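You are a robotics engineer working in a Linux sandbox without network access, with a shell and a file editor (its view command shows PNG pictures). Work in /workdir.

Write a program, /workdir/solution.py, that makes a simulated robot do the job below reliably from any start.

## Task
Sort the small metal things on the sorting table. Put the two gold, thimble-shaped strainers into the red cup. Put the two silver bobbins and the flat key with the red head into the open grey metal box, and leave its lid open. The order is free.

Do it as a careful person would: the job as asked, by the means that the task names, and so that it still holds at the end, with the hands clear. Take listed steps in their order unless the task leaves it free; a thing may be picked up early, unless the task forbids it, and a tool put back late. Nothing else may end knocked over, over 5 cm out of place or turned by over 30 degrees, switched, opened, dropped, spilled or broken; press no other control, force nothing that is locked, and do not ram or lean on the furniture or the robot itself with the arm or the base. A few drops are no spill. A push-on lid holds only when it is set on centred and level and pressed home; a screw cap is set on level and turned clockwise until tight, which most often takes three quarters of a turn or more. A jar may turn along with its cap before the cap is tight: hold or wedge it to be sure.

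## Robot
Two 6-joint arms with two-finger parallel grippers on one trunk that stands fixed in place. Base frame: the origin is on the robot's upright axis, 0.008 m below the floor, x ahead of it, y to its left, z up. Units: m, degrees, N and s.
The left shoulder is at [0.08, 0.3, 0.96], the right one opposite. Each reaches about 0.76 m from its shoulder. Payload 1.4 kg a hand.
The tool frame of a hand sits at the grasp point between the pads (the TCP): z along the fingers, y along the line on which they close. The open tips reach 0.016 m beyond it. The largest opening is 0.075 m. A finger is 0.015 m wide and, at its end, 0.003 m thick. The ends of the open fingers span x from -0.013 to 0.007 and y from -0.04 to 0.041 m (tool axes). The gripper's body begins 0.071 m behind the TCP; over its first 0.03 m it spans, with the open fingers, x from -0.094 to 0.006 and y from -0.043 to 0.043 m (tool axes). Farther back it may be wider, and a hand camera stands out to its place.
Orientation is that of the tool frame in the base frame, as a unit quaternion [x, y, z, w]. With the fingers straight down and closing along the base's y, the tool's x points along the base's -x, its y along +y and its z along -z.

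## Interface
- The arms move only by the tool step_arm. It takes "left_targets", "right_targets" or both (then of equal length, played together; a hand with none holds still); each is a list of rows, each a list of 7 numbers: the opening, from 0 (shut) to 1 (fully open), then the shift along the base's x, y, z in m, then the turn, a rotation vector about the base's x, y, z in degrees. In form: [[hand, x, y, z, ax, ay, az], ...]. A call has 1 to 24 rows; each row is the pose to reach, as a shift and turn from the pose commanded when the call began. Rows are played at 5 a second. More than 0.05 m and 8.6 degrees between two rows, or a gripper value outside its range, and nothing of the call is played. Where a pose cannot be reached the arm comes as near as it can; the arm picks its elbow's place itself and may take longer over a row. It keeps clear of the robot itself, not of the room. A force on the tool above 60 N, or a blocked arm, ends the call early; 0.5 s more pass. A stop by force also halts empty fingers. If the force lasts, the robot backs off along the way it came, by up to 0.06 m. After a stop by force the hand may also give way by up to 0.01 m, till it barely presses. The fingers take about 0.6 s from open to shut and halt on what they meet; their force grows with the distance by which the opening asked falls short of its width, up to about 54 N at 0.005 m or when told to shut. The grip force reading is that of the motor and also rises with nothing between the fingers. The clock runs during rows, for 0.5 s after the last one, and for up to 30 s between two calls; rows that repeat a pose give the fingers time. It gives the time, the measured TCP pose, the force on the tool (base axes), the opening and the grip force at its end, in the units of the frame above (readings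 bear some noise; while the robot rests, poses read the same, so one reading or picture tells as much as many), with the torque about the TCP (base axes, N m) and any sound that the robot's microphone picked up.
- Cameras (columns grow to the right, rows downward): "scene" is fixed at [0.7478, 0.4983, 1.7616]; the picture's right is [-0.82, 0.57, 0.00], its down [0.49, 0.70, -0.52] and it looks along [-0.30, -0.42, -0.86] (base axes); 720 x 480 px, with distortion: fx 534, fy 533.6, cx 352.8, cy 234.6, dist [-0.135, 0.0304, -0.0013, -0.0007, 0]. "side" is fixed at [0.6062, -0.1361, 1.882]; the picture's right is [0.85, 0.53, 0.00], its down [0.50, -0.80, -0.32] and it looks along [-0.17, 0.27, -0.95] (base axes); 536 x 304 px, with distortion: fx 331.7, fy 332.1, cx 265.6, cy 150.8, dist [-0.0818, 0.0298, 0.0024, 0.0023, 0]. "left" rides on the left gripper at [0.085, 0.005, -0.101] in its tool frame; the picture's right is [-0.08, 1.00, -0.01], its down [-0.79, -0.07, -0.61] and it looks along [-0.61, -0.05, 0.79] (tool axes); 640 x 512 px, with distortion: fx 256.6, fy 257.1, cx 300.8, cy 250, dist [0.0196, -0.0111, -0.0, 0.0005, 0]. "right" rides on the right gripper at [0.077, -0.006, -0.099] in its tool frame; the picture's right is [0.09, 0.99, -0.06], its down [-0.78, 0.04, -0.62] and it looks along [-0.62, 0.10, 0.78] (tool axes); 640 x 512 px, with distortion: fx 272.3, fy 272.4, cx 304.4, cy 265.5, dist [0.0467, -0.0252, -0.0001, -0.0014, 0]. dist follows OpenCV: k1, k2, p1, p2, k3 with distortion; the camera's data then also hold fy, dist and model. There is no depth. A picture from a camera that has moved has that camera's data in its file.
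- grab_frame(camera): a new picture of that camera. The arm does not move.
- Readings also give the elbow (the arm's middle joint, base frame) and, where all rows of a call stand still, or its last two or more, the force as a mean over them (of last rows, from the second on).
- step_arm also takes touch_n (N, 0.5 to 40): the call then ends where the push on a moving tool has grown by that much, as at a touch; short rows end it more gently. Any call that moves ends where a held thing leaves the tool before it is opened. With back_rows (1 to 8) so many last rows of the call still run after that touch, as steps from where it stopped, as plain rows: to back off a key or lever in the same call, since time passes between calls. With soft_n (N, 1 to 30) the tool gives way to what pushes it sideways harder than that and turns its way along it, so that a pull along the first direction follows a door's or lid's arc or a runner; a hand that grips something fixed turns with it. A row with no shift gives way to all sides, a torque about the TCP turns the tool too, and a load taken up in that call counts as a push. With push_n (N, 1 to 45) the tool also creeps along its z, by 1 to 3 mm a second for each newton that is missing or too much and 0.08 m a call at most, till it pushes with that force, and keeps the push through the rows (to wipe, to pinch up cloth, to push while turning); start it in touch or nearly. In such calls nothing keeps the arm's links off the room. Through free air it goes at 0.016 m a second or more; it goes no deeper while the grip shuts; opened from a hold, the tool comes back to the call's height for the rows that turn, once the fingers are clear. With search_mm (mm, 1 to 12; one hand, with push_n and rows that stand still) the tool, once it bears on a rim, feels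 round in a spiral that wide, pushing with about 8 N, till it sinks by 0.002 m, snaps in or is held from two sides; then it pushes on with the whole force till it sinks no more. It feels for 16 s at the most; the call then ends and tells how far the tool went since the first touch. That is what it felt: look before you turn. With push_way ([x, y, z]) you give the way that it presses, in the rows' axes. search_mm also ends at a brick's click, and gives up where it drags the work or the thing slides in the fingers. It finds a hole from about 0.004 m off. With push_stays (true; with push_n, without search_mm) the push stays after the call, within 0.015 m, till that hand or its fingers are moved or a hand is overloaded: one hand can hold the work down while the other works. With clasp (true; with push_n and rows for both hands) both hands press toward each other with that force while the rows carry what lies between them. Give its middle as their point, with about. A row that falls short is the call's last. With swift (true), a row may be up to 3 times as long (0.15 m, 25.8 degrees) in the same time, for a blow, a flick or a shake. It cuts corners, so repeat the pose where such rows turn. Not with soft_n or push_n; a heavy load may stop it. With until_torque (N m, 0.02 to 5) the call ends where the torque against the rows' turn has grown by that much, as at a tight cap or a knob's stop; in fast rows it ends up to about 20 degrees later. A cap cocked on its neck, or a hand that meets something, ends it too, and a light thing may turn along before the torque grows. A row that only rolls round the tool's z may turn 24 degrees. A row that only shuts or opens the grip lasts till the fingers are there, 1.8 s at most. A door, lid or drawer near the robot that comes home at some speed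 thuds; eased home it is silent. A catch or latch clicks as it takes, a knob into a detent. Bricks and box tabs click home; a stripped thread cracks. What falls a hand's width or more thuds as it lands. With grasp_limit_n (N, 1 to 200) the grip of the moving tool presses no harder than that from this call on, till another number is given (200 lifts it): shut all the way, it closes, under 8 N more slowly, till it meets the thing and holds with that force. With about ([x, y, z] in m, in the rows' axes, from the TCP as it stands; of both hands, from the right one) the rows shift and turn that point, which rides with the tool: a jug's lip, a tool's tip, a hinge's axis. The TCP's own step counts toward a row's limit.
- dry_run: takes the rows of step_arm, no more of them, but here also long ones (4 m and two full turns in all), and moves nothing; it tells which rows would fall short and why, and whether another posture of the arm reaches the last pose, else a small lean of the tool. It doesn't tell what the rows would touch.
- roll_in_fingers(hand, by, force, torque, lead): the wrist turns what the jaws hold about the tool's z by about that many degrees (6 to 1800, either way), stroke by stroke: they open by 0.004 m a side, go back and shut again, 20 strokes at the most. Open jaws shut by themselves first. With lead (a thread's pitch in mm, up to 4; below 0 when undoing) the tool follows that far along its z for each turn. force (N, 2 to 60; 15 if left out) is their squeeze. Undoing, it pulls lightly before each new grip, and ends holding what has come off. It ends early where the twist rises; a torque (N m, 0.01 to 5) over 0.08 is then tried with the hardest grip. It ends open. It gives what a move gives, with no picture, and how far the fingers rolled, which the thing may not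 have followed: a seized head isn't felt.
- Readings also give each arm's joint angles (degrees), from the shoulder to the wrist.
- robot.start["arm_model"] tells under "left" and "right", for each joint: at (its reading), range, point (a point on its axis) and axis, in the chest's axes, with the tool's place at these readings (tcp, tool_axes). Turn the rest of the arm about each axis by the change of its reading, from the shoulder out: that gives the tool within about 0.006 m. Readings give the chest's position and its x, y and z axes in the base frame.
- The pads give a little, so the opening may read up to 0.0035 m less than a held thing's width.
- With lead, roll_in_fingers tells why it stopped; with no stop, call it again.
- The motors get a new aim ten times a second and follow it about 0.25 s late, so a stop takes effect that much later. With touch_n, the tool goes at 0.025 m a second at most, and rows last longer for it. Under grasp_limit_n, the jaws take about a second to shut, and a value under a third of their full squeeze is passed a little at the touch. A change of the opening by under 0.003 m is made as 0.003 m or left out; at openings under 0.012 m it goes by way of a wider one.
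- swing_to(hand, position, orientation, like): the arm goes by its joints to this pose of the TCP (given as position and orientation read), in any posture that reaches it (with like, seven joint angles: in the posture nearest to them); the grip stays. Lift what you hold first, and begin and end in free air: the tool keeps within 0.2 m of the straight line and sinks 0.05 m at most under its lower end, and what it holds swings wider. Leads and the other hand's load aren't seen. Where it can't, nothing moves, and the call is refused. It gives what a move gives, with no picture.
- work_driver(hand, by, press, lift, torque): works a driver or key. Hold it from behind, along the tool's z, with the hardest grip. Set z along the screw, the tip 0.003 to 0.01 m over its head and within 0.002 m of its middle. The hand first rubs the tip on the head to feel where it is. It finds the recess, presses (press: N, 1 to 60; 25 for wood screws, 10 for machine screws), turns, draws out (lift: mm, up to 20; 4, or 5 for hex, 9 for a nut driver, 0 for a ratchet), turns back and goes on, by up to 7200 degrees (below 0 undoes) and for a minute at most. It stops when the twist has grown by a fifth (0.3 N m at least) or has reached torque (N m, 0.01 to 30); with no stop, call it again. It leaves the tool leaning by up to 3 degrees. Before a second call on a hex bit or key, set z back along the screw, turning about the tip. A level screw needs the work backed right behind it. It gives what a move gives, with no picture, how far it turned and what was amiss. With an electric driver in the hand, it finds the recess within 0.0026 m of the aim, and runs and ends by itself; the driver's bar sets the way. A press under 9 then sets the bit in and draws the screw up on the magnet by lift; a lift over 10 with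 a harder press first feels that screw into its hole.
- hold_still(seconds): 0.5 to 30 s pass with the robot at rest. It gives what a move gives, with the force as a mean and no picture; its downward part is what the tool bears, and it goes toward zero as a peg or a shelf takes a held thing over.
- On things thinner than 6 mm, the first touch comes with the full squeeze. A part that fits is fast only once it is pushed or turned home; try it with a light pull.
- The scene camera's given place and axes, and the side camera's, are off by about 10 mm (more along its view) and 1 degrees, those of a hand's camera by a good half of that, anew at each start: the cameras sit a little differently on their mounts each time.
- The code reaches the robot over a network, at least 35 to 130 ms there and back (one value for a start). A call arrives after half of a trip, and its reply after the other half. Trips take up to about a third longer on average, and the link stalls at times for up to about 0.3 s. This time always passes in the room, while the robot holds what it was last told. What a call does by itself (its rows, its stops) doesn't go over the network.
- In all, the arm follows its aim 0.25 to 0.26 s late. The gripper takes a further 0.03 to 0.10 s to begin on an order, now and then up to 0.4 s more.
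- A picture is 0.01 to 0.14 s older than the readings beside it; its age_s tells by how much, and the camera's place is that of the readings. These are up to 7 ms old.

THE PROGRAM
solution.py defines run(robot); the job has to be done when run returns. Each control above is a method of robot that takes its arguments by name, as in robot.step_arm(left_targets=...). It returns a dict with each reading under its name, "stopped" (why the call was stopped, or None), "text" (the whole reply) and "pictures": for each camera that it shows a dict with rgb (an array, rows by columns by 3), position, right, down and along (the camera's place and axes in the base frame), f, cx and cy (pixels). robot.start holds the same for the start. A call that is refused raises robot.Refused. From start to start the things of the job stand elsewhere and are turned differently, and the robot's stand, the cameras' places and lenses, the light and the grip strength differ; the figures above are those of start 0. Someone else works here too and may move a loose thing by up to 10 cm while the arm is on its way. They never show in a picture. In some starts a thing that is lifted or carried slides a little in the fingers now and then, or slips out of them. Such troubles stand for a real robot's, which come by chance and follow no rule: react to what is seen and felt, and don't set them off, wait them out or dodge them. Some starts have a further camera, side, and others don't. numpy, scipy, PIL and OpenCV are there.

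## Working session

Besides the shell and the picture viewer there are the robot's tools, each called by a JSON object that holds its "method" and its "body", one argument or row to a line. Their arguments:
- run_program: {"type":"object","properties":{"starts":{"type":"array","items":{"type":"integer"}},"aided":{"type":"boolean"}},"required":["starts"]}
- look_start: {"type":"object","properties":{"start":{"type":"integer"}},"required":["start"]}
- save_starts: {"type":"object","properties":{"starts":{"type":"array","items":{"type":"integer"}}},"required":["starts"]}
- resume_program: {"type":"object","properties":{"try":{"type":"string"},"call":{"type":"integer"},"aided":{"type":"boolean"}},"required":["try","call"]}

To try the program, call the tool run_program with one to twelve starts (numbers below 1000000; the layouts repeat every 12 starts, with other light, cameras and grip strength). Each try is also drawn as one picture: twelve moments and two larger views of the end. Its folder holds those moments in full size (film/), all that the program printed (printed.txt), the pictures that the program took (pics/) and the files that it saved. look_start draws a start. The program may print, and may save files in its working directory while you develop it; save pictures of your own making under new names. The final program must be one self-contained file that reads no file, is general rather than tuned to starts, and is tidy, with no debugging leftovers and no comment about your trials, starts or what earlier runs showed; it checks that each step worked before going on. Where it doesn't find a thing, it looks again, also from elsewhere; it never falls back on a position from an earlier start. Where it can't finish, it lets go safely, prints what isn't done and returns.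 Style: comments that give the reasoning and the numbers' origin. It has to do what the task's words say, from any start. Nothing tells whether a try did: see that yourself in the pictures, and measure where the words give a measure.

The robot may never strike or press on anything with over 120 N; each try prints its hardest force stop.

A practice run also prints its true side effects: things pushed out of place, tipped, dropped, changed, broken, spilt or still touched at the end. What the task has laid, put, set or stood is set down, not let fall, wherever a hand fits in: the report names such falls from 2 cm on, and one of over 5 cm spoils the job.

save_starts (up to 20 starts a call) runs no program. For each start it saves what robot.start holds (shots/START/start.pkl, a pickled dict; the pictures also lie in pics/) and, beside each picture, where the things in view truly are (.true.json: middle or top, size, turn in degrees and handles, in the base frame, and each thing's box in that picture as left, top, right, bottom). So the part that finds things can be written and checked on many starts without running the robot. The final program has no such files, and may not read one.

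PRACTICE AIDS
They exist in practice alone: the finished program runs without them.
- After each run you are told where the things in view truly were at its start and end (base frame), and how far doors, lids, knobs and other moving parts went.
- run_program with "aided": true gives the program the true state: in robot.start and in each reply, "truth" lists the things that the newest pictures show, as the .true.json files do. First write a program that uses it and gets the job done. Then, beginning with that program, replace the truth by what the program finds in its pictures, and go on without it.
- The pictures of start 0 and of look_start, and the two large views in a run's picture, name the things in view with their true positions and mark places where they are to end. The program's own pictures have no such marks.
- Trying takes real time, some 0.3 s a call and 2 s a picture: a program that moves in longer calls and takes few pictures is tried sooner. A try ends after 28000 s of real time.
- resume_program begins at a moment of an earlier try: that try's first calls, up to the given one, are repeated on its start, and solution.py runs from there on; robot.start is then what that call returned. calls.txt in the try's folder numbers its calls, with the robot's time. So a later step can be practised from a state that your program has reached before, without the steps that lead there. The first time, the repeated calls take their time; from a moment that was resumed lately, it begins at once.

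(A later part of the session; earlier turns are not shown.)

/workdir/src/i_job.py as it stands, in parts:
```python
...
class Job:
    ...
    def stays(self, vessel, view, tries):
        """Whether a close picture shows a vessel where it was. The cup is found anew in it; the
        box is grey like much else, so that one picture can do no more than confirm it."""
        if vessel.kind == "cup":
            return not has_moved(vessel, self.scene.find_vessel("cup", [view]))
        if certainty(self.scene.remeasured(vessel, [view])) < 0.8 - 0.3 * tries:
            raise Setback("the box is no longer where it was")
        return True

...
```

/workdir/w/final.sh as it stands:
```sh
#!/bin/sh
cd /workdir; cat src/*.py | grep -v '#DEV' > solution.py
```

```bash
cd /workdir && cat src/e_calib.py src/f_scene.py
```

```text
# ---------------------------------------------------------------------------------- calibration

# How large an arm's errors tend to be, in the order of Arm.set_errors, and the play in its joints.
ERROR_SIZES = np.concatenate([np.radians([0.6, 0.4, 0.5, 3.5, 2, 3, 0.3]), [0.004] * 3,
                              np.radians([0.5] * 3), [0.0007] * 3])
PLAY = np.radians(0.15)
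LOOSE_JOINTS = np.eye(6)[[0, 4, 5]]  # gravity holds the other three against one side of their play


def find_fingers(views):
    """Where a camera sees its own open fingers; in the mean picture only they stay sharp."""
    mean, arm = copy(views[0]), views[0].arm
    mean.rgb = np.mean([view.rgb for view in views], 0)
    mean.place, mean.axes = arm.mount_place, arm.mount_axes
    mean.free = np.zeros(mean.rgb.shape[:2], np.uint8)
    mean.free[1:int(mean.lens[1, 2]) + 65, 1:-1] = 1  # farther down the outline is not modelled
    return fit(Thing("open fingers", np.zeros(3)), [mean], [0.015, 0.015, 0.02, 0, 0],
               rounds=10, tries=1500).place


def colour_cast(views):
    """The middling colour of well-lit pixels, in a room that is mostly white and grey."""
    colours = np.vstack([view.rgb[view.free > 0][::17] for view in views]).astype(float)
    colours = colours[(colours.max(1) < 245) & (colours.min(1) > 60)]
    return np.median(colours / colours.mean(1, keepdims=True), 0)


def features(view):
    """Rays in camera axes, sizes and RootSIFT descriptors of a picture's features."""
    def rays(pixels):
        """A stereographic map: in it things keep their shape when the wide camera turns."""
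        flat = (pixels - [340, 280]) / 600
        square = (flat ** 2).sum(-1, keepdims=True)
        return np.concatenate([2 * flat, 1 - square], -1) / (1 + square)

    canvas = np.stack(np.meshgrid(np.arange(680), np.arange(440)), -1)
    source = view.project(view.place + rays(canvas) @ view.axes.T)
    spots, looks = cv2.SIFT_create(2000, contrastThreshold=0.015).detectAndCompute(
        sample(cv2.cvtColor(view.rgb, cv2.COLOR_RGB2GRAY), source), sample(view.free, source))
    pixels = np.array([spot.pt for spot in spots]) - 0.25  # SIFT's shift from doubling the size
    return (rays(pixels), np.array([spot.size for spot in spots]),
            np.sqrt(looks / looks.sum(1, keepdims=True)))


def shared_features(views):
    """View numbers, rays and a weight for features that are clearly each other's best match."""
    found = [features(view) for view in views]
    numbers, rays, weights = [], [], []
    for (i, one), (j, other) in combinations(enumerate(found), 2):
        alike = one[2] @ other[2].T
        mine, theirs, back = np.arange(len(alike)), alike.argmax(1), alike.argmax(0)
        best = alike[mine, theirs]
        alike[mine, theirs] = 0
        clear = (1 - best < 0.8 ** 2 * (1 - alike.max(1))) & (back[theirs] == mine)  # Lowe's ratio
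        mine, theirs = mine[clear], theirs[clear]
        numbers.append(np.tile([[i], [j]], len(mine)))
        rays.append([one[0][mine], other[0][theirs]])
        weights.append(1 / np.hypot(1, (one[1][mine] + other[1][theirs]) / 10))
    return np.hstack(numbers), np.hstack(rays), np.hstack(weights)


def calibrate(arms, views):
    """Finds the arms' errors as those for which the rays to one feature meet in all pictures.
    Returns how many pairs of rays then meet within a pixel."""
    for arm in arms:
        own = [view for view in views if view.arm is arm]
        arm.fingers_seen, arm.white = find_fingers(own), colour_cast(own)
        arm.set_errors(np.zeros(16))
    for view in views:
        view.update_pose()
    numbers, rays, sharpness = shared_features(views)

    def misses(unknowns):
        """Misses in pixels; the unknowns count in multiples of their usual size."""
        errors, slack = np.split(unknowns, [16 * len(arms)])
        for arm, own in zip(arms, errors.reshape(-1, 16)):
            arm.set_errors(own * ERROR_SIZES)
        for view, own in zip(views, slack.reshape(-1, 3)):
            view.update_pose(PLAY * own @ LOOSE_JOINTS)
        places = np.array([view.place for view in views])[numbers]
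        turned = np.einsum("knij,knj->kni", np.array([view.axes for view in views])[numbers], rays)
        across = np.cross(turned, places[1] - places[0])
        angles = (across[0] * turned[1]).sum(1) / np.hypot(*length(across))
        return angles * views[0].lens[0, 0] * sharpness

    unknowns = np.zeros(16 * len(arms) + 3 * len(views))
    for tolerance in (16, 8, 4, 4, 2, 2, 1, 1, 0.5, 0.5, 0.5):
        # Gauss-Newton steps, ever harder on false matches.
        now = misses(unknowns)
        slopes = np.array([misses(unknowns + nudge) - now
                           for nudge in np.eye(len(unknowns)) / 1000]) * 1000
        weighted = slopes * (tolerance / (tolerance ** 2 + now ** 2)) ** 2
        unknowns -= np.linalg.solve(weighted @ slopes.T + np.eye(len(unknowns)),
                                    weighted @ now + unknowns)
    calibrate.cov = np.linalg.inv(weighted @ slopes.T + np.eye(len(unknowns))); calibrate.n=len(now) #DEV
    return (np.abs(misses(unknowns)) < 1).sum()


# ------------------------------------------------------------------------------------ the table

CELL = 0.004
SEARCH_X, SEARCH_Y = np.arange(0.25, 0.9, CELL), np.arange(-0.65, 0.65, CELL)  # the arms' reach
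HOME = {"strainer": "cup", "key": "box", "bobbin": "box"}
WANTED = {"key": 1, "strainer": 2, "bobbin": 2}  # the easiest to tell first
# Yaws from which an outline is tried. The box faces the robot, or it would hide its own floor.
YAWS = {"key": range(0, 360, 30), "fallen strainer": range(0, 360, 30),
        "fallen bobbin": range(0, 180, 45), "tray": range(0, 180, 10), "box": range(-45, 46, 5)}
# Half length, half width and corner radius of a vessel's wall at its foot, its outward slope,
# its height and the height of its floor.
WALLS = {"box": (0.078, 0.119, 0.006, 0.08, 0.053, 0.003),
         "cup": (0.0365, 0.0365, 0.0365, 0.13, 0.05, 0.004),
         "tray": (0.061, 0.096, 0.01, 0.15, 0.014, 0.004)}
# About 0.6 of how well a true outline matches; chance matches nearly always stay below this.
LEAST_MATCH = {"bobbin": 0.2, "strainer": 0.24, "key": 0.29, "cup": 0.3, "tray": 0.33, "box": 0.21}
SURE = 1.25  # times that


def certainty(thing):
    return thing.match / LEAST_MATCH[thing.kind]


def best_first(things):
    return sorted(things, key=lambda thing: -thing.match)


def cells_at(height):
    return grid(SEARCH_X, SEARCH_Y, [height]).reshape(len(SEARCH_X), -1, 3)


def plan_distance(points, half_x, half_y, rounding):
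    """Signed distance from a rectangle with rounded corners."""
    x, y = np.abs(points[..., 0]) - half_x + rounding, np.abs(points[..., 1]) - half_y + rounding
    return corner_distance(x, y) - rounding


def corner_distance(a, b):
    """Signed distance from where two signed distances, square to each other, are both negative."""
    return np.hypot(np.maximum(a, 0), np.maximum(b, 0)) + np.minimum(np.maximum(a, b), 0)


def wall_distance(vessel, points):
    *plan, slope, height, _ = WALLS[vessel.kind]
    own = vessel.to_own(points)
    across = np.abs(plan_distance(own, *plan) - slope * np.clip(own[..., 2], 0, height)) - 0.0015
    distance = corner_distance(across, own[..., 2] - height)
    if vessel.kind == "box":
        lid = (own - HINGE) @ LID_AXES - [-0.081, 0, 0.016]
        lock = length(own - [-0.08, 0, 0.036]) - 0.012
        lid = corner_distance(plan_distance(lid, 0.085, 0.126, 0), np.abs(lid[..., 2]) - 0.016)
        distance = np.minimum.reduce([distance, lid, lock])
    return distance * vessel.scale


def thing_distance(thing, points):
    own, distances = thing.to_own(points), []
    for part in SHAPES[thing.shape]:
        half = np.ptp(part, axis=0) / 2
        local = own - part.min(0) - half
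        flat = plan_distance(local, half[0], half[1], 0.002 if thing.shape in YAWS else half[0])
        distances.append(corner_distance(flat, np.abs(local[..., 2]) - half[2]))
    return np.min(distances, 0)


def inside(vessel, points):
    return plan_distance(vessel.to_own(points), *WALLS[vessel.kind][:3]) < 0


def blobs(top):
    """How much each cell of a top view differs from nearly all cells 24 mm away from it."""
    top = cv2.GaussianBlur(top, (0, 0), 1)
    ring = [(6, 0), (4, 4), (0, 6), (-4, 4), (-6, 0), (-4, -4), (0, -6), (4, -4)]
    contrast = np.sort([length(top - np.roll(top, way, (0, 1))) for way in ring], 0)[:3].mean(0)
    return contrast / (contrast + 10)


def footprint(kind, yaw):
    """A filter for a top view: the mean within a thing's main part less the mean round it."""
    half_x, half_y, _ = np.ptp(SHAPES[kind][0], axis=0) / 2
    offsets = steps(np.hypot(half_x, half_y) + 0.03, CELL)
    cells = grid(offsets, offsets, [0]).reshape(len(offsets), -1, 3) @ yawed(yaw)
    distance = plan_distance(cells, half_x, half_y, 0 if kind in YAWS else half_x)
    within, around = distance < 0, np.abs(distance - 0.02) < 0.01
    return within / within.sum() - around / around.sum()


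class Scene:
    """The table's height, and the vessels and small things on it as last seen."""

    def __init__(self, views):
        self.vessels, self.things, self.failures = {}, [], []
        # Only at the right height do all pictures put the flat tray in the same place.
        heights = np.arange(0.75, 0.95, 0.01)
        votes = [self.votes("tray", views, height) for height in heights]
        self.table = heights[np.argmax([(each ** 3).sum() / (each.sum() + 1) for each in votes])]
        trays = self.search("tray", views, height_spread=0.015)
        if not trays:
            raise Setback("the tray is not to be seen")
        self.table = trays[0].place[2]

    def floor(self, points):
        height = np.full(np.shape(points)[:-1], self.table)
        for kind, vessel in self.vessels.items():
            height = np.where(inside(vessel, points), vessel.place[2] + WALLS[kind][-1], height)
        return height

    def grounded(self, thing):
        return replace(thing, place=np.append(thing.place[:2], self.floor(thing.place)))

    def distance(self, points, but=None):
        """Distance to the nearest wall or thing."""
        walls = [wall_distance(vessel, points) for vessel in self.vessels.values()]
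        things = [thing_distance(thing, points) for thing in self.things if thing is not but]
        return np.min(walls + things, 0)

    def hides(self, points, eye, but=None):
        """Which points the box or the cup hides from a camera."""
        ways = (eye - points) / length(eye - points)[..., None]
        rays = points[..., None, :] + np.arange(0.005, 0.15, 0.005)[:, None] * ways[..., None, :]
        hidden = np.zeros(ways.shape[:-1], bool)
        for kind in self.vessels.keys() - {"tray", but}:
            hidden |= (wall_distance(self.vessels[kind], rays) < 0.001).any(-1)
        return hidden

    def showing(self, thing, views):
        """The nearest of the pictures that show the top of a thing."""
        kind = thing.kind
        height = WALLS[kind][4] if kind in WALLS else SHAPES[thing.shape][-1][:, 2].max()
        top = thing.place[None] + height * UP
        views = [view for view in views
                 if view.shows(view.project(top))[0] and not self.hides(top, view.place, kind)[0]]
        return sorted(views, key=lambda view: length(view.place - thing.place))[:8]

    def is_home(self, thing):
        return bool(inside(self.vessels[HOME[thing.kind]], thing.place))

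    def tries(self, thing):
        """How often a hand has set out in vain for something at this place."""
        return sum(length(place - thing.place) < 0.02 for place in self.failures)

    @staticmethod
    def votes(kind, views, height):
        """For each cell of the table, the share of the pictures that show a kind's colour there."""
        cells = cells_at(height)
        votes, voters = 0.0, 0.1 * len(views)
        for view in views:
            pixels = view.project(cells)
            shown = view.shows(pixels)
            vote = shown & view.has_colour(kind, pixels)
            if kind == "bobbin":  # it has no colour of its own, but stands out from its ground
                vote = vote * blobs(view.lab(pixels, FINE))
            elif kind in ("box", "cup"):  # seen at a slant they cover more than their foot
                vote &= view.has_colour(kind, view.project(cells + 0.04 * UP))
            votes, voters = votes + vote, voters + shown
        return votes / voters

    def vessel_at(self, guess, views, height_spread):
        """A vessel fitted to the pictures from a rough guess. Its walls and lid make it seem
        farther off than it is, so nearer places are tried as well, each in three sizes."""
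        spread = np.array([0.03, 0.03, height_spread, 7 * (guess.shape in YAWS), 0.03])
        changes = grid(steps(0.03, 0.015) - 0.03, [0], [0], [0], steps(0.06, 0.06))
        fits = [guess.changed(by) for by in changes]
        for share, kept in ((1, 15), (0.5, 12), (0.25, 6), (0.1, 3)):
            fits = best_first(fit(each, views, share * spread, self, rounds=3, tries=400)
                              for each in fits[:kept])
        return fits[0]

    def thing_at(self, shape, guess, views):
        """A small thing of this shape fitted to the pictures, from a rough guess at where its
        main part is."""
        turnable, main = shape in YAWS, SHAPES[shape][0].mean(0)
        fits = [Thing(shape, guess.place - yawed(yaw) @ main, yaw) for yaw in YAWS.get(shape, [0])]
        for reach, angle, kept in ((0.014, 15, 12), (0.008, 10, 3)):
            spread = [reach, reach, 0, angle * turnable, 0]
            fits = best_first(fit(self.grounded(each), views, spread, self) for each in fits[:kept])
        spread = [0.003, 0.003, 0.002, 4 * turnable, 0]
        thing = fit(self.grounded(fits[0]), views, spread, self, rounds=6, tries=300)
        # Chance matches come easier to what only a picture or two show. Those of a bobbin are
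        # folds of cloth and corners, which do not lie apart from all else, and suit a shape that
        # is free to turn; those of the others are reflections, which are faint in colour.
        if guess.kind == "bobbin":
            trust = min(1, np.mean([view.evenness(thing, self) for view in views]) / 0.8)
            trust *= 0.85 ** turnable
        else:
            trust = min(1, guess.match / 0.2)
        self.__dict__.setdefault('det', []).append((thing, trust * .8, len(views), guess.place)) #DEV
        return replace(thing, match=thing.match * trust * min(1, (len(views) + 1) / 4))

    def search(self, kind, views, height_spread=0.003):
        """All that looks like a thing of this kind, the best match first."""
        votes = self.votes(kind, views, self.table + 0.007)
        yaws = np.array(YAWS.get(kind, [0]))
        answers = np.array([cv2.filter2D(votes, -1, footprint(kind, yaw)) for yaw in yaws])
        answer = answers.max(0)
        peaks = answer == ndimage.maximum_filter(answer, 7 if kind in HOME else 15)
        cells = cells_at(self.table)
        reach = np.min([length((cells - arm_root(side))[..., :2]) for side in SIDE], 0)
        peaks &= (answer > 0.06) & (reach < 0.8)
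        guesses = [Thing(kind, place, yaw, match=strength) for place, yaw, strength
                   in zip(cells[peaks], yaws[answers.argmax(0)[peaks]], answer[peaks])]
        found = []
        self.guesses = best_first(guesses) #DEV
        for guess in best_first(guesses)[:{"bobbin": 24, "strainer": 8, "key": 6}.get(kind, 3)]:
            nearest = self.showing(guess, views)
            if nearest and kind in WALLS:
                found.append(self.vessel_at(guess, nearest, height_spread))
            elif nearest:
                found += [self.thing_at(shape, guess, nearest)
                          for shape in (kind, f"fallen {kind}") if shape in SHAPES]
        self.last = found #DEV
        dbg('search', kind, len(views), *[f'{t.shape[:3]} {t.place[:2].round(3)} {t.match:.2f};' for t in best_first(found)[:6] if certainty(t) > .8]) #DEV
        return best_first(thing for thing in found if certainty(thing) > 1)

    def remeasured(self, thing, views):
        """A known thing or vessel as fresh pictures show it, up to some 15 mm from its place.
        A vessel is large enough for its size to tell how far down it is, too."""
        vessel = thing.kind in WALLS
        start = thing.changed([0, 0, (self.table - thing.place[2]) * vessel, 0, 0])
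        fits = []
        for reach, tries in ((0.004, 300), (0.009, 800)):
            spread = np.array([reach, reach, 0.004 * vessel, 4 * (thing.shape in YAWS), 0])
            fits.append(fit(fit(start, views, spread, self, tries=tries), views, spread / 4, self))
        found = best_first(fits)[0]
        dbg('   again', thing.shape, thing.place, np.round((found.place - thing.place) * 1000, 1), round(found.yaw - thing.yaw), round(found.match * 100)) #DEV
        return found

    def is_changed(self, view):
        """Whether something that is out on the table, near and in sight, is clearly gone."""
        unsorted = [thing for thing in self.things if not self.is_home(thing)]
        return any(certainty(self.remeasured(thing, [view])) < 0.6
                   for thing in [*self.vessels.values(), *unsorted]
                   if length(thing.place - view.place) < 0.3 and self.showing(thing, [view]))

    def update(self, old, new):
        if old.kind in WALLS:  # what lies in a vessel goes along with it
            self.vessels[old.kind] = new
            self.things = [replace(thing, place=new.to_base(old.to_own(thing.place)))
                           if inside(old, thing.place) else thing for thing in self.things]
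        else:
            self.things = [new if thing is old else thing for thing in self.things]

    def find_vessel(self, kind, views):
        """Finds a vessel where it was, or else anywhere; likeliest as near as things get moved."""
        known = self.vessels.get(kind)
        found = [self.remeasured(known, self.showing(known, views) or views)] if known else []
        if not found or certainty(found[0]) < SURE:
            found += self.search(kind, views)
        found = [vessel for vessel in found if certainty(vessel) > 1]
        if not found:
            raise Setback(f"the {kind} is not to be seen")
        known = known or found[0]
        best = max(found, key=lambda vessel: vessel.match * np.interp(
            length(vessel.place - known.place), [0.01, 0.02, 0.12, 0.2], [1, 0.85, 0.85, 0.7]))
        self.update(known, best)
        return best

    def find_all(self, views):
        """Finds everything afresh. What has been put away may be hidden by its vessel's walls,
        so it is taken to be there still unless it is seen more surely elsewhere."""
        for kind in WALLS:
            self.find_vessel(kind, views)
        put_away, self.things = best_first(filter(self.is_home, self.things)), []
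        for kind, count in WANTED.items():
            others = len(self.things)
            for thing in self.search(kind, views):
                if self.distance(thing.place + 0.004 * UP) > 0.006:  # or it is part of another
                    self.things.append(thing)
            seen, unseen = self.things[others:], [thing for thing in put_away if thing.kind == kind]
            for thing in filter(self.is_home, seen):
                unseen = sorted(unseen, key=lambda other: length(other.place - thing.place))[1:]
            self.things[others:] = sorted(
                seen + unseen, key=lambda thing: 0.1 * self.tries(thing) - certainty(thing))[:count]
        dbg('all', round(self.table, 4), *[f'\n     {t.shape} {t.place.round(4)} {t.yaw:.0f} {t.scale:.2f} {t.match:.2f}' for t in [*self.vessels.values(), *self.things]]) #DEV
```

```bash
cd /workdir && cat src/g_plan.py src/h_hand.py; cat w/rec.py w/rep.py
```

```text
# ------------------------------------------------------------------------------------- planning


@dataclass(frozen=True)
class Hold:
    """How a shape is taken."""
    point: tuple  # comes to lie between the pads
    width: float
    tips: float  # least height of the fingertips above its foot
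    most_tilt: float
    across: tuple = ()  # headings against its yaw, if it is not round


HOLDS = {
    # High on the mesh, so that the fingers need hardly enter the cup.
    "strainer": Hold((0, 0, 0.03), 0.021, 0.015, 55),
    "fallen strainer": Hold((0.002, 0, 0.012), 0.023, 0.004, 50, (0, 180)),
    "bobbin": Hold((0, 0, 0.01), 0.025, 0.005, 30),
    "fallen bobbin": Hold((0, 0, 0.0125), 0.025, 0.004, 40, (0, 90, 180, 270)),
    # The head is 6 mm high, so the tips go down until they rest lightly beside it.
    "key": Hold((0, 0, 0.003), 0.026, -0.002, 18, (0, 180)),
}
SPARE, LET_GO = 0.022, 0.007  # how much wider than a thing the fingers come to it and leave it


@dataclass(frozen=True, eq=False)
class Pose:
    place: np.ndarray
    axes: np.ndarray
    cost: float = 0.0

    def shifted(self, by):
        return Pose(self.place + by, self.axes)


def hand_balls(arm, gap):
    """Balls (x, y, z, radius in the tool frame) that stand for the fingers, body and camera."""
    shares = np.linspace(0, 1, 8)[:, None, None]
    edges = np.concatenate([FINGER, FINGER[:, 1:3].mean(1, keepdims=True)], 1)
    finger = np.vstack([(edges[k] * (1 - shares) + edges[k + 1] * shares).reshape(-1, 3)
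                        for k in (0, 1)]) + [0, gap / 2, 0]
    fingers = np.pad(np.vstack([finger, finger * [1, -1, 1]]), ((0, 0), (0, 1)))
    body = grid([-0.085, -0.045, -0.003], [-0.036, -0.012, 0.012, 0.036], [-0.068, -0.095], [0.015])
    camera, wrist = [*arm.eye_place - [0.008, 0, 0], 0.02], [-0.11, 0, -0.16, 0.04]
    return np.vstack([fingers, body, camera, wrist])


def carried(points, place, axes):
    """Points of the tool frame in the base frame, for one pose or many."""
    return place[..., None, :] + points[:, :3] @ np.swapaxes(axes, -1, -2)


def room(scene, balls, place, axes, but=None):
    """How far the hand stays from everything; only the fingers may come down to the floor."""
    points, radii = carried(balls, place, axes), balls[:, 3]
    above = np.where(radii > 0, points[..., 2] - scene.table - 0.004, np.inf)
    return (np.minimum(scene.distance(points, but), above) - radii).min(-1)


def cheapest(arm, places, axes, costs, room_at):
    """Of the poses within reach, the one that costs least once tight room is charged for."""
    joints, possible = arm.joints_for(places, axes)
    # The straighter the elbow, the less surely the hand stops where it is sent.
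    costs = costs + (np.maximum(45 - np.degrees(joints[:, 2]), 0) / 15) ** 2
    order = np.argsort(costs)
    order = order[possible[order]]
    best = None
    for first in range(0, len(order), 200):
        batch = order[first:first + 200]
        if best and best.cost <= costs[batch[0]]:
            break
        free = room_at(places[batch], axes[batch])
        totals = costs[batch] + (np.maximum(0.01 - free, 0) / 0.004) ** 2
        totals[free < 0.0015] = np.inf
        if totals.min() < (best.cost if best else np.inf):
            best = Pose(places[batch[totals.argmin()]], axes[batch[totals.argmin()]], totals.min())
    if not best:
        raise Setback(f"the {arm.side} hand has no room or reach for it")
    return best


def plan_grip(arm, scene, thing):
    """The pose at which to shut the fingers on a thing."""
    hold, bearing = HOLDS[thing.shape], arm.bearing(thing.place)
    # Far out the fingers cannot point down. Taken at the tilt that its vessel will call for,
    # the thing arrives there level.
    goal = scene.vessels[HOME[thing.kind]].place + [0.01, 0, 0.05]
    outward = arm.true_pose(arm.reaching(goal, tool_axes(arm.bearing(goal), 12)))[1]
    wish = min(np.degrees(np.arccos(-outward[2, 2])) + 2, hold.most_tilt)
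    headings = thing.yaw + np.array(hold.across) if hold.across else bearing + steps(100, 10)
    heading, skew, tilt, lean = grid(headings, steps(24 * bool(hold.across), 8),
                                     np.arange(-24, 57, 3), steps(32, 4)).T
    axes = tool_axes(heading + skew, tilt, lean)
    places = thing.to_base(hold.point) - axes @ [-0.001, 0, 0.006]
    ends = FINGER[0] + [0, hold.width / 2, 0]
    lowest = carried(np.vstack([ends, ends * [1, -1, 1]]), places, axes)[..., 2].min(1)
    too_deep = np.maximum(thing.place[2] + hold.tips - lowest, 0)
    places += axes[..., 2] / axes[:, 2, 2:] * too_deep[:, None]
    askew = np.abs((heading + skew - bearing + 180) % 360 - 180)
    costs = askew / 60 + np.abs(tilt - wish) / 12 + (skew / 10) ** 2 + np.abs(lean) / 3
    balls = np.vstack([hand_balls(arm, hold.width + spare) for spare in (0, SPARE)])
    return cheapest(arm, places, axes, costs, lambda *pose: room(scene, balls, *pose, thing))


def load_points(thing, grip):
    """A gripped thing's points in the tool frame; the shutting fingers centre it."""
    points = (np.vstack(thing.parts())[::2] - grip.place) @ grip.axes
    middle = (thing.to_base(HOLDS[thing.shape].point) - grip.place) @ grip.axes
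    return points - [0, middle[1], 0]


def plan_release(arm, scene, thing, grip):
    """The pose at which to let go, in its vessel, of a thing that was taken with this grip."""
    vessel = scene.vessels[HOME[thing.kind]]
    bearing = arm.bearing(vessel.place)
    others = [other.place for other in scene.things
              if other is not thing and inside(vessel, other.place)]
    if vessel.kind == "cup":
        # Two collars just fit side by side. They go left and right, as the arm is surer of its
        # swing than of its reach.
        angles = np.arange(0, 360, 30)
        spots = vessel.place + 0.017 * yawed(bearing + angles)[..., 0]
        spot_costs = 6 * np.cos(np.radians(angles)) ** 2
    else:
        spots = vessel.to_base(grid([-0.04, -0.02, 0, 0.02], steps(0.07, 0.035), [0]))
        spot_costs = length(spots - vessel.to_base([-0.01, -0.035, 0])) / 0.02
    if others:
        spot_costs = spot_costs / 10 + sum(np.maximum(0.065 - length(spots - other), 0) / 0.003
                                           for other in others)
    spot, askew, tip, fall = grid(range(len(spots)), steps(45, 15), np.arange(-30, 46, 3),
                                  np.arange(0.002, 0.043, 0.003)).T
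    heading = np.degrees(np.arctan2(-grip.axes[0, 1], grip.axes[1, 1]))
    motion = yawed(bearing) @ turn(1, -np.radians(tip)) @ yawed(askew - heading)
    axes, load = motion @ grip.axes, load_points(thing, grip)
    places = spots[spot.astype(int)] + motion @ (grip.place - thing.place)
    places[:, 2] = scene.floor(vessel.place) + fall - (axes[:, 2] @ load.T).min(1)
    costs = (spot_costs[spot.astype(int)] - spot_costs.min() + np.abs(askew) / 45
             + (tip / 18) ** 2 + (fall / 0.01) ** 2)
    balls = hand_balls(arm, HOLDS[thing.shape].width + LET_GO)

    def room_at(*pose):
        beside_load = scene.distance(carried(load, *pose), thing).min(1)
        return np.minimum(room(scene, balls, *pose, thing), 4 * (beside_load + 0.0015))

    return cheapest(arm, places, axes, costs, room_at)


# ----------------------------------------------------------------------------------------- moving

# By how much friction keeps each joint behind its command, whichever way it last went.
FRICTION_LAG = np.radians([0.17, 0.48, 0.43, 0.3, 0.26, 0.24])
BRISK, LADEN, GENTLE = 0.04, 0.025, 0.008  # metres a row
GRIP_FORCE = 20  # ample for a few grams, and kind to the mesh


class Hand:
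    """Drives one arm to true poses."""

    def __init__(self, robot, side):
        self.robot, self.side, self.arm = robot, side, Arm(side, robot.start)
        self.reply, self.lag = robot.start, np.zeros(6)
        self.opening, self.load = WIDEST, None

    def joints(self):
        return inverse(self.side, *read_pose(self.reply, self.side))

    def pose(self):
        return Pose(*self.arm.true_pose(self.joints()))

    def gap(self):
        return self.reply[f"{self.side}_finger_gap"]

    def holds(self):
        return self.opening == 0 and self.gap() > 0.004

    def look(self):
        picture = self.robot.grab_frame(camera=self.side)["pictures"][self.side]
        load = [] if self.load is None else [self.load * 1.15]  # it may have slid a little
        return View(picture, self.arm, finger_parts(self.gap()) + load)

    def play(self, path, **options):
        """Plays joint vectors as rows, each ahead by the friction's lag. Rows count from the
        last command, which is taken to be that far ahead of the reading."""
        # On a short way it is unsure which joints turn back, and a wrong guess would overshoot.
        far = length(self.arm.true_pose(path[-1])[0] - self.pose().place) > 0.022
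        for first in range(0, len(path), 24):
            last = self.joints()
            commands = [last + self.lag]
            for joints in path[first:first + 24]:
                if far:
                    self.lag = np.clip(self.lag + 2 * (joints - last), -FRICTION_LAG, FRICTION_LAG)
                commands.append(joints + self.lag)
                last = joints
            places, axes = forward(self.side, np.array(commands))
            turns = Rotation.from_matrix(axes[1:] @ axes[0].T).as_rotvec(degrees=True)
            rows = np.column_stack([np.full(len(turns), self.opening / WIDEST),
                                    places[1:] - places[0], turns]).tolist()
            try:
                self.reply = self.robot.step_arm(**{f"{self.side}_targets": rows}, **options)
            except self.robot.Refused as refusal:
                raise Setback(str(refusal)) from refusal
            stopped = self.reply["stopped"]
            if stopped:
                self.lag = np.zeros(6)
            if self.load is not None and not self.holds():
                self.load = None
                raise Slip("the load slipped out of the fingers")
            if stopped:
                raise Setback(f"the arm was stopped: {stopped}")

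    def line(self, start, goal):
        """Joints along a straight line of the TCP, the tool turning as the joints would have it."""
        ends = [self.arm.reaching(pose.place, pose.axes) for pose in (start, goal)]
        axes = self.arm.true_pose(np.linspace(*ends, 20))[1]
        return np.array([self.arm.reaching(*pose)
                         for pose in zip(np.linspace(start.place, goal.place, 20), axes)])

    def lines(self, route):
        return np.vstack([self.line(*leg) for leg in pairwise(route)])

    def move(self, goal, pace=None, via=()):
        """Goes to a pose in straight lines, easing in and out."""
        pace = pace or (BRISK if self.load is None else LADEN)
        path = np.vstack([self.joints(), self.lines([self.pose(), *via, goal])[1:]])
        places, axes = forward(self.side, path)
        turns = Rotation.from_matrix(axes[1:] @ np.swapaxes(axes[:-1], 1, 2)).magnitude()
        effort = np.maximum(length(np.diff(places, axis=0)) / pace, np.degrees(turns) / 6.5)
        reached = np.append(0, np.cumsum(effort))
        count = int(np.ceil(reached[-1])) + 2
        speeds = np.minimum(3, np.minimum(np.arange(count) + 1, count - np.arange(count)))
        marks = np.append(np.cumsum(speeds) / speeds.sum(), 1) * reached[-1]
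        self.play(np.column_stack([np.interp(marks, reached, angles) for angles in path.T]))
        dbg('  move', self.side[0], goal.place, 'err', np.round((self.pose().place - goal.place) * 1000, 1), 'tilt', round(np.degrees(np.arccos(-self.pose().axes[2, 2]))), self.reply[self.side + '_ft_force'], self.gap()) #DEV

    def lower(self, goal):
        """Comes down to a pose in short steps, as only those end where they are aimed.
        Returns how far above it the hand stays, which is much if it rests on something."""
        self.move(goal.shifted(0.018 * UP), GENTLE)
        above, lost = self.pose().place[2] - goal.place[2], 0.0
        for _ in range(4):
            # Friction swallows up to a centimetre of the way; if more is lost, the hand presses.
            if above < 0.0025 or lost > 0.012:
                break
            aim = max(above - 0.015, 0)
            self.move(goal.shifted(aim * UP), GENTLE)
            above = self.pose().place[2] - goal.place[2]
            lost += above - aim
        return above

    def set_fingers(self, opening):
        self.opening, self.load = opening, None
        self.play([self.joints()] * 3, grasp_limit_n=GRIP_FORCE)




# ---- development wrapper
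import pickle, time, traceback
class _Rec:
    def __init__(s, robot):
        s.robot=robot; s.start=robot.start; s.Refused=robot.Refused; s.f=open('log.pkl','wb'); s.n=0; s.put('start',{},robot.start)
    def put(s,name,kw,r):
        r=dict(r); r['pictures']={k:dict(v,rgb=cv2.imencode('.png',v['rgb'],[cv2.IMWRITE_PNG_COMPRESSION,1])[1]) for k,v in r.get('pictures',{}).items()}
        pickle.dump((name,kw,r),s.f); s.f.flush()
    def __getattr__(s,name):
        def call(**kw):
            r=getattr(s.robot,name)(**kw); s.n+=1; s.put(name,kw,r)
            odd=[l for l in r['text'].split('\n') if l.split(':')[0] not in s.start and 'mean force' not in l and 'allow a turn' not in l and l!='taken']
            if odd: dbg('  !!',name,odd)
            return r
        return call
_out=None; _rec=None
def dbg(*a):
    global _out
    if _out is None: _out=open('out.txt','w')
    with np.printoptions(precision=4,suppress=True,linewidth=200): print(f'[{_rec.n if _rec else 0}]',*a,file=_out,flush=True)
_run=run
def run(robot):
    global _rec
    _rec=_Rec(robot); t=time.process_time()
    try: _run(_rec)
    finally: dbg('cpu',round(time.process_time()-t))
import sys,glob,re
from ev import *
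from log import load
for d in sorted(glob.glob(f'/workdir/runs/{sys.argv[1]}*')):
    run=d.split('/')[-1]; L=load(run,False); print('##',run); E=[]; last=None; pos={}
    for k,(n,kw,r) in enumerate(L):
        for h in SIDE:
            if h+'_position' in r: pos[h]=np.array(r[h+'_position'])
        if n!='step_arm' and r.get('truth'):
            T=tt(r['truth'])
            if last is None: last=T
            for t in T:
                same=[u for u in last if u.kind==t.kind]
                if not same or len(same)<len([u for u in T if u.kind==t.kind]): last=last+[t]; continue
                if min(length(u.place-t.place) for u in same)>.004:
                    gone=[u for u in same if min(length(u.place-w.place) for w in T if w.kind==t.kind)>.004] or same
                    u=min(gone,key=lambda u:length(u.place-t.place)); last=[t if w is u else w for w in last]
                    if t.kind in WALLS or (abs(t.place[2]-u.place[2])<.02 and length(t.place-u.place)<.15): E.append((k,f'MOVED {t.kind} {u.place[:2].round(2).tolist()} by {np.int32((t.place-u.place)*1000)} yaw {t.yaw-u.yaw:.0f}'))
    for l in open(d+'/out.txt'):
        m=re.match(r'\[(\d+)\] *(.*)',l)
        if not m: continue
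        k,s=int(m[1]),m[2]; N=[float(x) for x in re.findall(r'-?\d+\.?\d*(?:e-?\d+)?',s)]
        if s.startswith('gripped'): E.append((k,f'g {s.split("[")[0][8:]}{N[3]*1000:.0f} dz{N[6]*1000:.0f}'))
        elif s.startswith('release'): E.append((k,f'fall{N[3]*1000:.0f}'))
        elif s.startswith(('SETBACK','!!','cpu')): E.append((k,s[:150]))
        elif s.startswith('all'): E.append((k,f'ALL z{(N[0]-tt(L[0][2]["truth"])[0].place[2])*1000:.0f}' if k<60 and L[0][2].get('truth') else 'ALL'))
    print('; '.join(f'{k} {s}' for k,s in sorted(E,key=lambda e:e[0])))
```

```bash
cd /workdir && grep -h "again box" runs/01[2-6]*/out.txt | awk '{print $NF}' | sort -n | uniq -c; for d in runs/01[56]*; do echo $d $(grep -h "again box" $d/out.txt | awk '{print $1 $NF}'); done
```

```text
      1 18
      1 19
      1 20
      2 21
      2 22
      1 23
      1 24
      1 25
      2 26
      4 27
     10 28
      8 29
     16 30
     28 31
     23 32
     21 33
     29 34
     30 35
     26 36
     28 37
     22 38
     17 39
      9 40
      5 41
      4 42
      1 43
      1 44
      1 46
      1 49
runs/015_start120 [97]34 [107]37 [113]35 [126]37 [132]37 [146]34 [154]36 [171]29
runs/015_start121 [72]34 [124]38 [130]37 [141]35 [148]34 [161]33 [167]33 [185]33
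runs/015_start122 [96]31 [107]35 [113]35 [126]36 [133]37 [145]38 [151]38 [168]33
runs/015_start123 [106]30 [119]32 [126]33 [137]31 [144]31 [156]31 [165]32 [182]28
runs/015_start124 [102]36 [109]36 [121]33 [127]29 [138]30 [144]31 [161]26 [178]24
runs/015_start125 [106]40 [114]39 [126]39 [133]40 [145]39 [152]39 [169]31
runs/015_start126 [104]35 [111]35 [122]38 [129]32 [141]37 [149]35 [166]36
runs/015_start127 [93]28 [110]27 [134]28 [147]34 [154]36 [166]34 [172]35 [184]37 [191]37 [209]28 [226]27
runs/015_start128 [97]30 [106]35 [113]35 [124]39 [131]40 [143]49 [149]46 [166]35
runs/015_start129 [97]34 [114]30 [126]39 [133]38 [135]25 [146]36 [153]35 [177]34 [194]30 [205]37 [212]36 [229]32 [246]30
runs/015_start130 [94]34 [104]37 [110]39 [126]35 [133]35 [146]43 [152]37 [169]33
runs/015_start131 [81]32 [98]31 [148]31 [203]38 [212]38 [214]29 [227]38 [234]38 [236]30 [263]31 [292]31 [309]31 [321]37 [328]36 [345]31 [362]31
runs/016_start204 [98]35 [108]37 [114]37 [126]38 [132]39 [144]36 [150]36 [167]35
runs/016_start205 [107]42 [114]41 [126]39 [132]40 [144]42 [151]41 [168]34
runs/016_start206 [94]35 [104]38 [110]38 [112]30 [125]41 [132]42 [144]34 [152]34 [169]32
runs/016_start207 [98]37 [111]32 [118]32 [130]32 [136]34 [149]32 [155]31 [172]30
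runs/016_start208 [104]37 [112]40 [124]39 [130]39 [144]35 [151]34 [168]26
runs/016_start209 [107]37 [113]36 [125]37 [131]38 [150]31 [162]30 [169]30 [186]31
runs/016_start210 [92]30 [136]30 [139]35 [149]37 [155]38 [167]37 [173]37 [185]39 [191]44 [208]31
runs/016_start211 [96]30 [109]35 [116]36 [128]36 [134]36 [146]35 [153]34 [170]28
runs/016_start212 [92]34 [114]28 [126]34 [133]34 [145]35 [152]36 [164]34 [170]32 [187]30
runs/016_start213 [72]34 [123]39 [129]38 [131]34 [144]36 [153]35 [165]38 [171]42 [188]31
runs/016_start214 [103]34 [110]32 [125]33 [131]34 [143]32 [150]32 [167]28
runs/016_start215 [107]23 [113]21 [115]19 [127]21 [133]20 [144]22 [152]22 [170]18
```

```bash
cd /workdir && python - <<'E'
p='src/i_job.py'; s=open(p).read()
s=s.replace("""        box is grey like much else, so that one picture can do no more than confirm it.\"\"\"""","""        box is grey like much else, so that one picture can do no more than confirm it. Less is
        asked of that picture with each try, as a look round has then found the box again.\"\"\"""")
s=s.replace("< 0.8 - 0.3 * tries:","< 1.15 - 0.3 * tries:")
open(p,'w').write(s)
E
sh w/final.sh && python -c "import solution" && wc solution.py && grep -n "dbg\|DEV\|truth\|open(" solution.py; awk 'length>100' solution.py; grep -n -A12 "def stays" solution.py; tail -c 300 solution.py | od -c | tail -3; cp solution.py w/final_v1.py
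```

```text
 1354  7938 65277 solution.py
1230:    def stays(self, vessel, view, tries):
1231-        """Whether a close picture shows a vessel where it was. The cup is found anew in it; the
1232-        box is grey like much else, so that one picture can do no more than confirm it. Less is
1233-        asked of that picture with each try, as a look round has then found the box again."""
1234-        if vessel.kind == "cup":
1235-            return not has_moved(vessel, self.scene.find_vessel("cup", [view]))
1236-        if certainty(self.scene.remeasured(vessel, [view])) < 1.15 - 0.3 * tries:
1237-            raise Setback("the box is no longer where it was")
1238-        return True
1239-
1240-    def bring_over(self, hand, thing, grip):
1241-        """Carries a gripped thing to above its vessel. Returns the pose at which to let go."""
1242-        scene = self.scene
0000420   o       b   e       i   n       t   h   e       {   H   O   M
0000440   E   [   k   i   n   d   ]   }   .   "   )  \n
0000454
```

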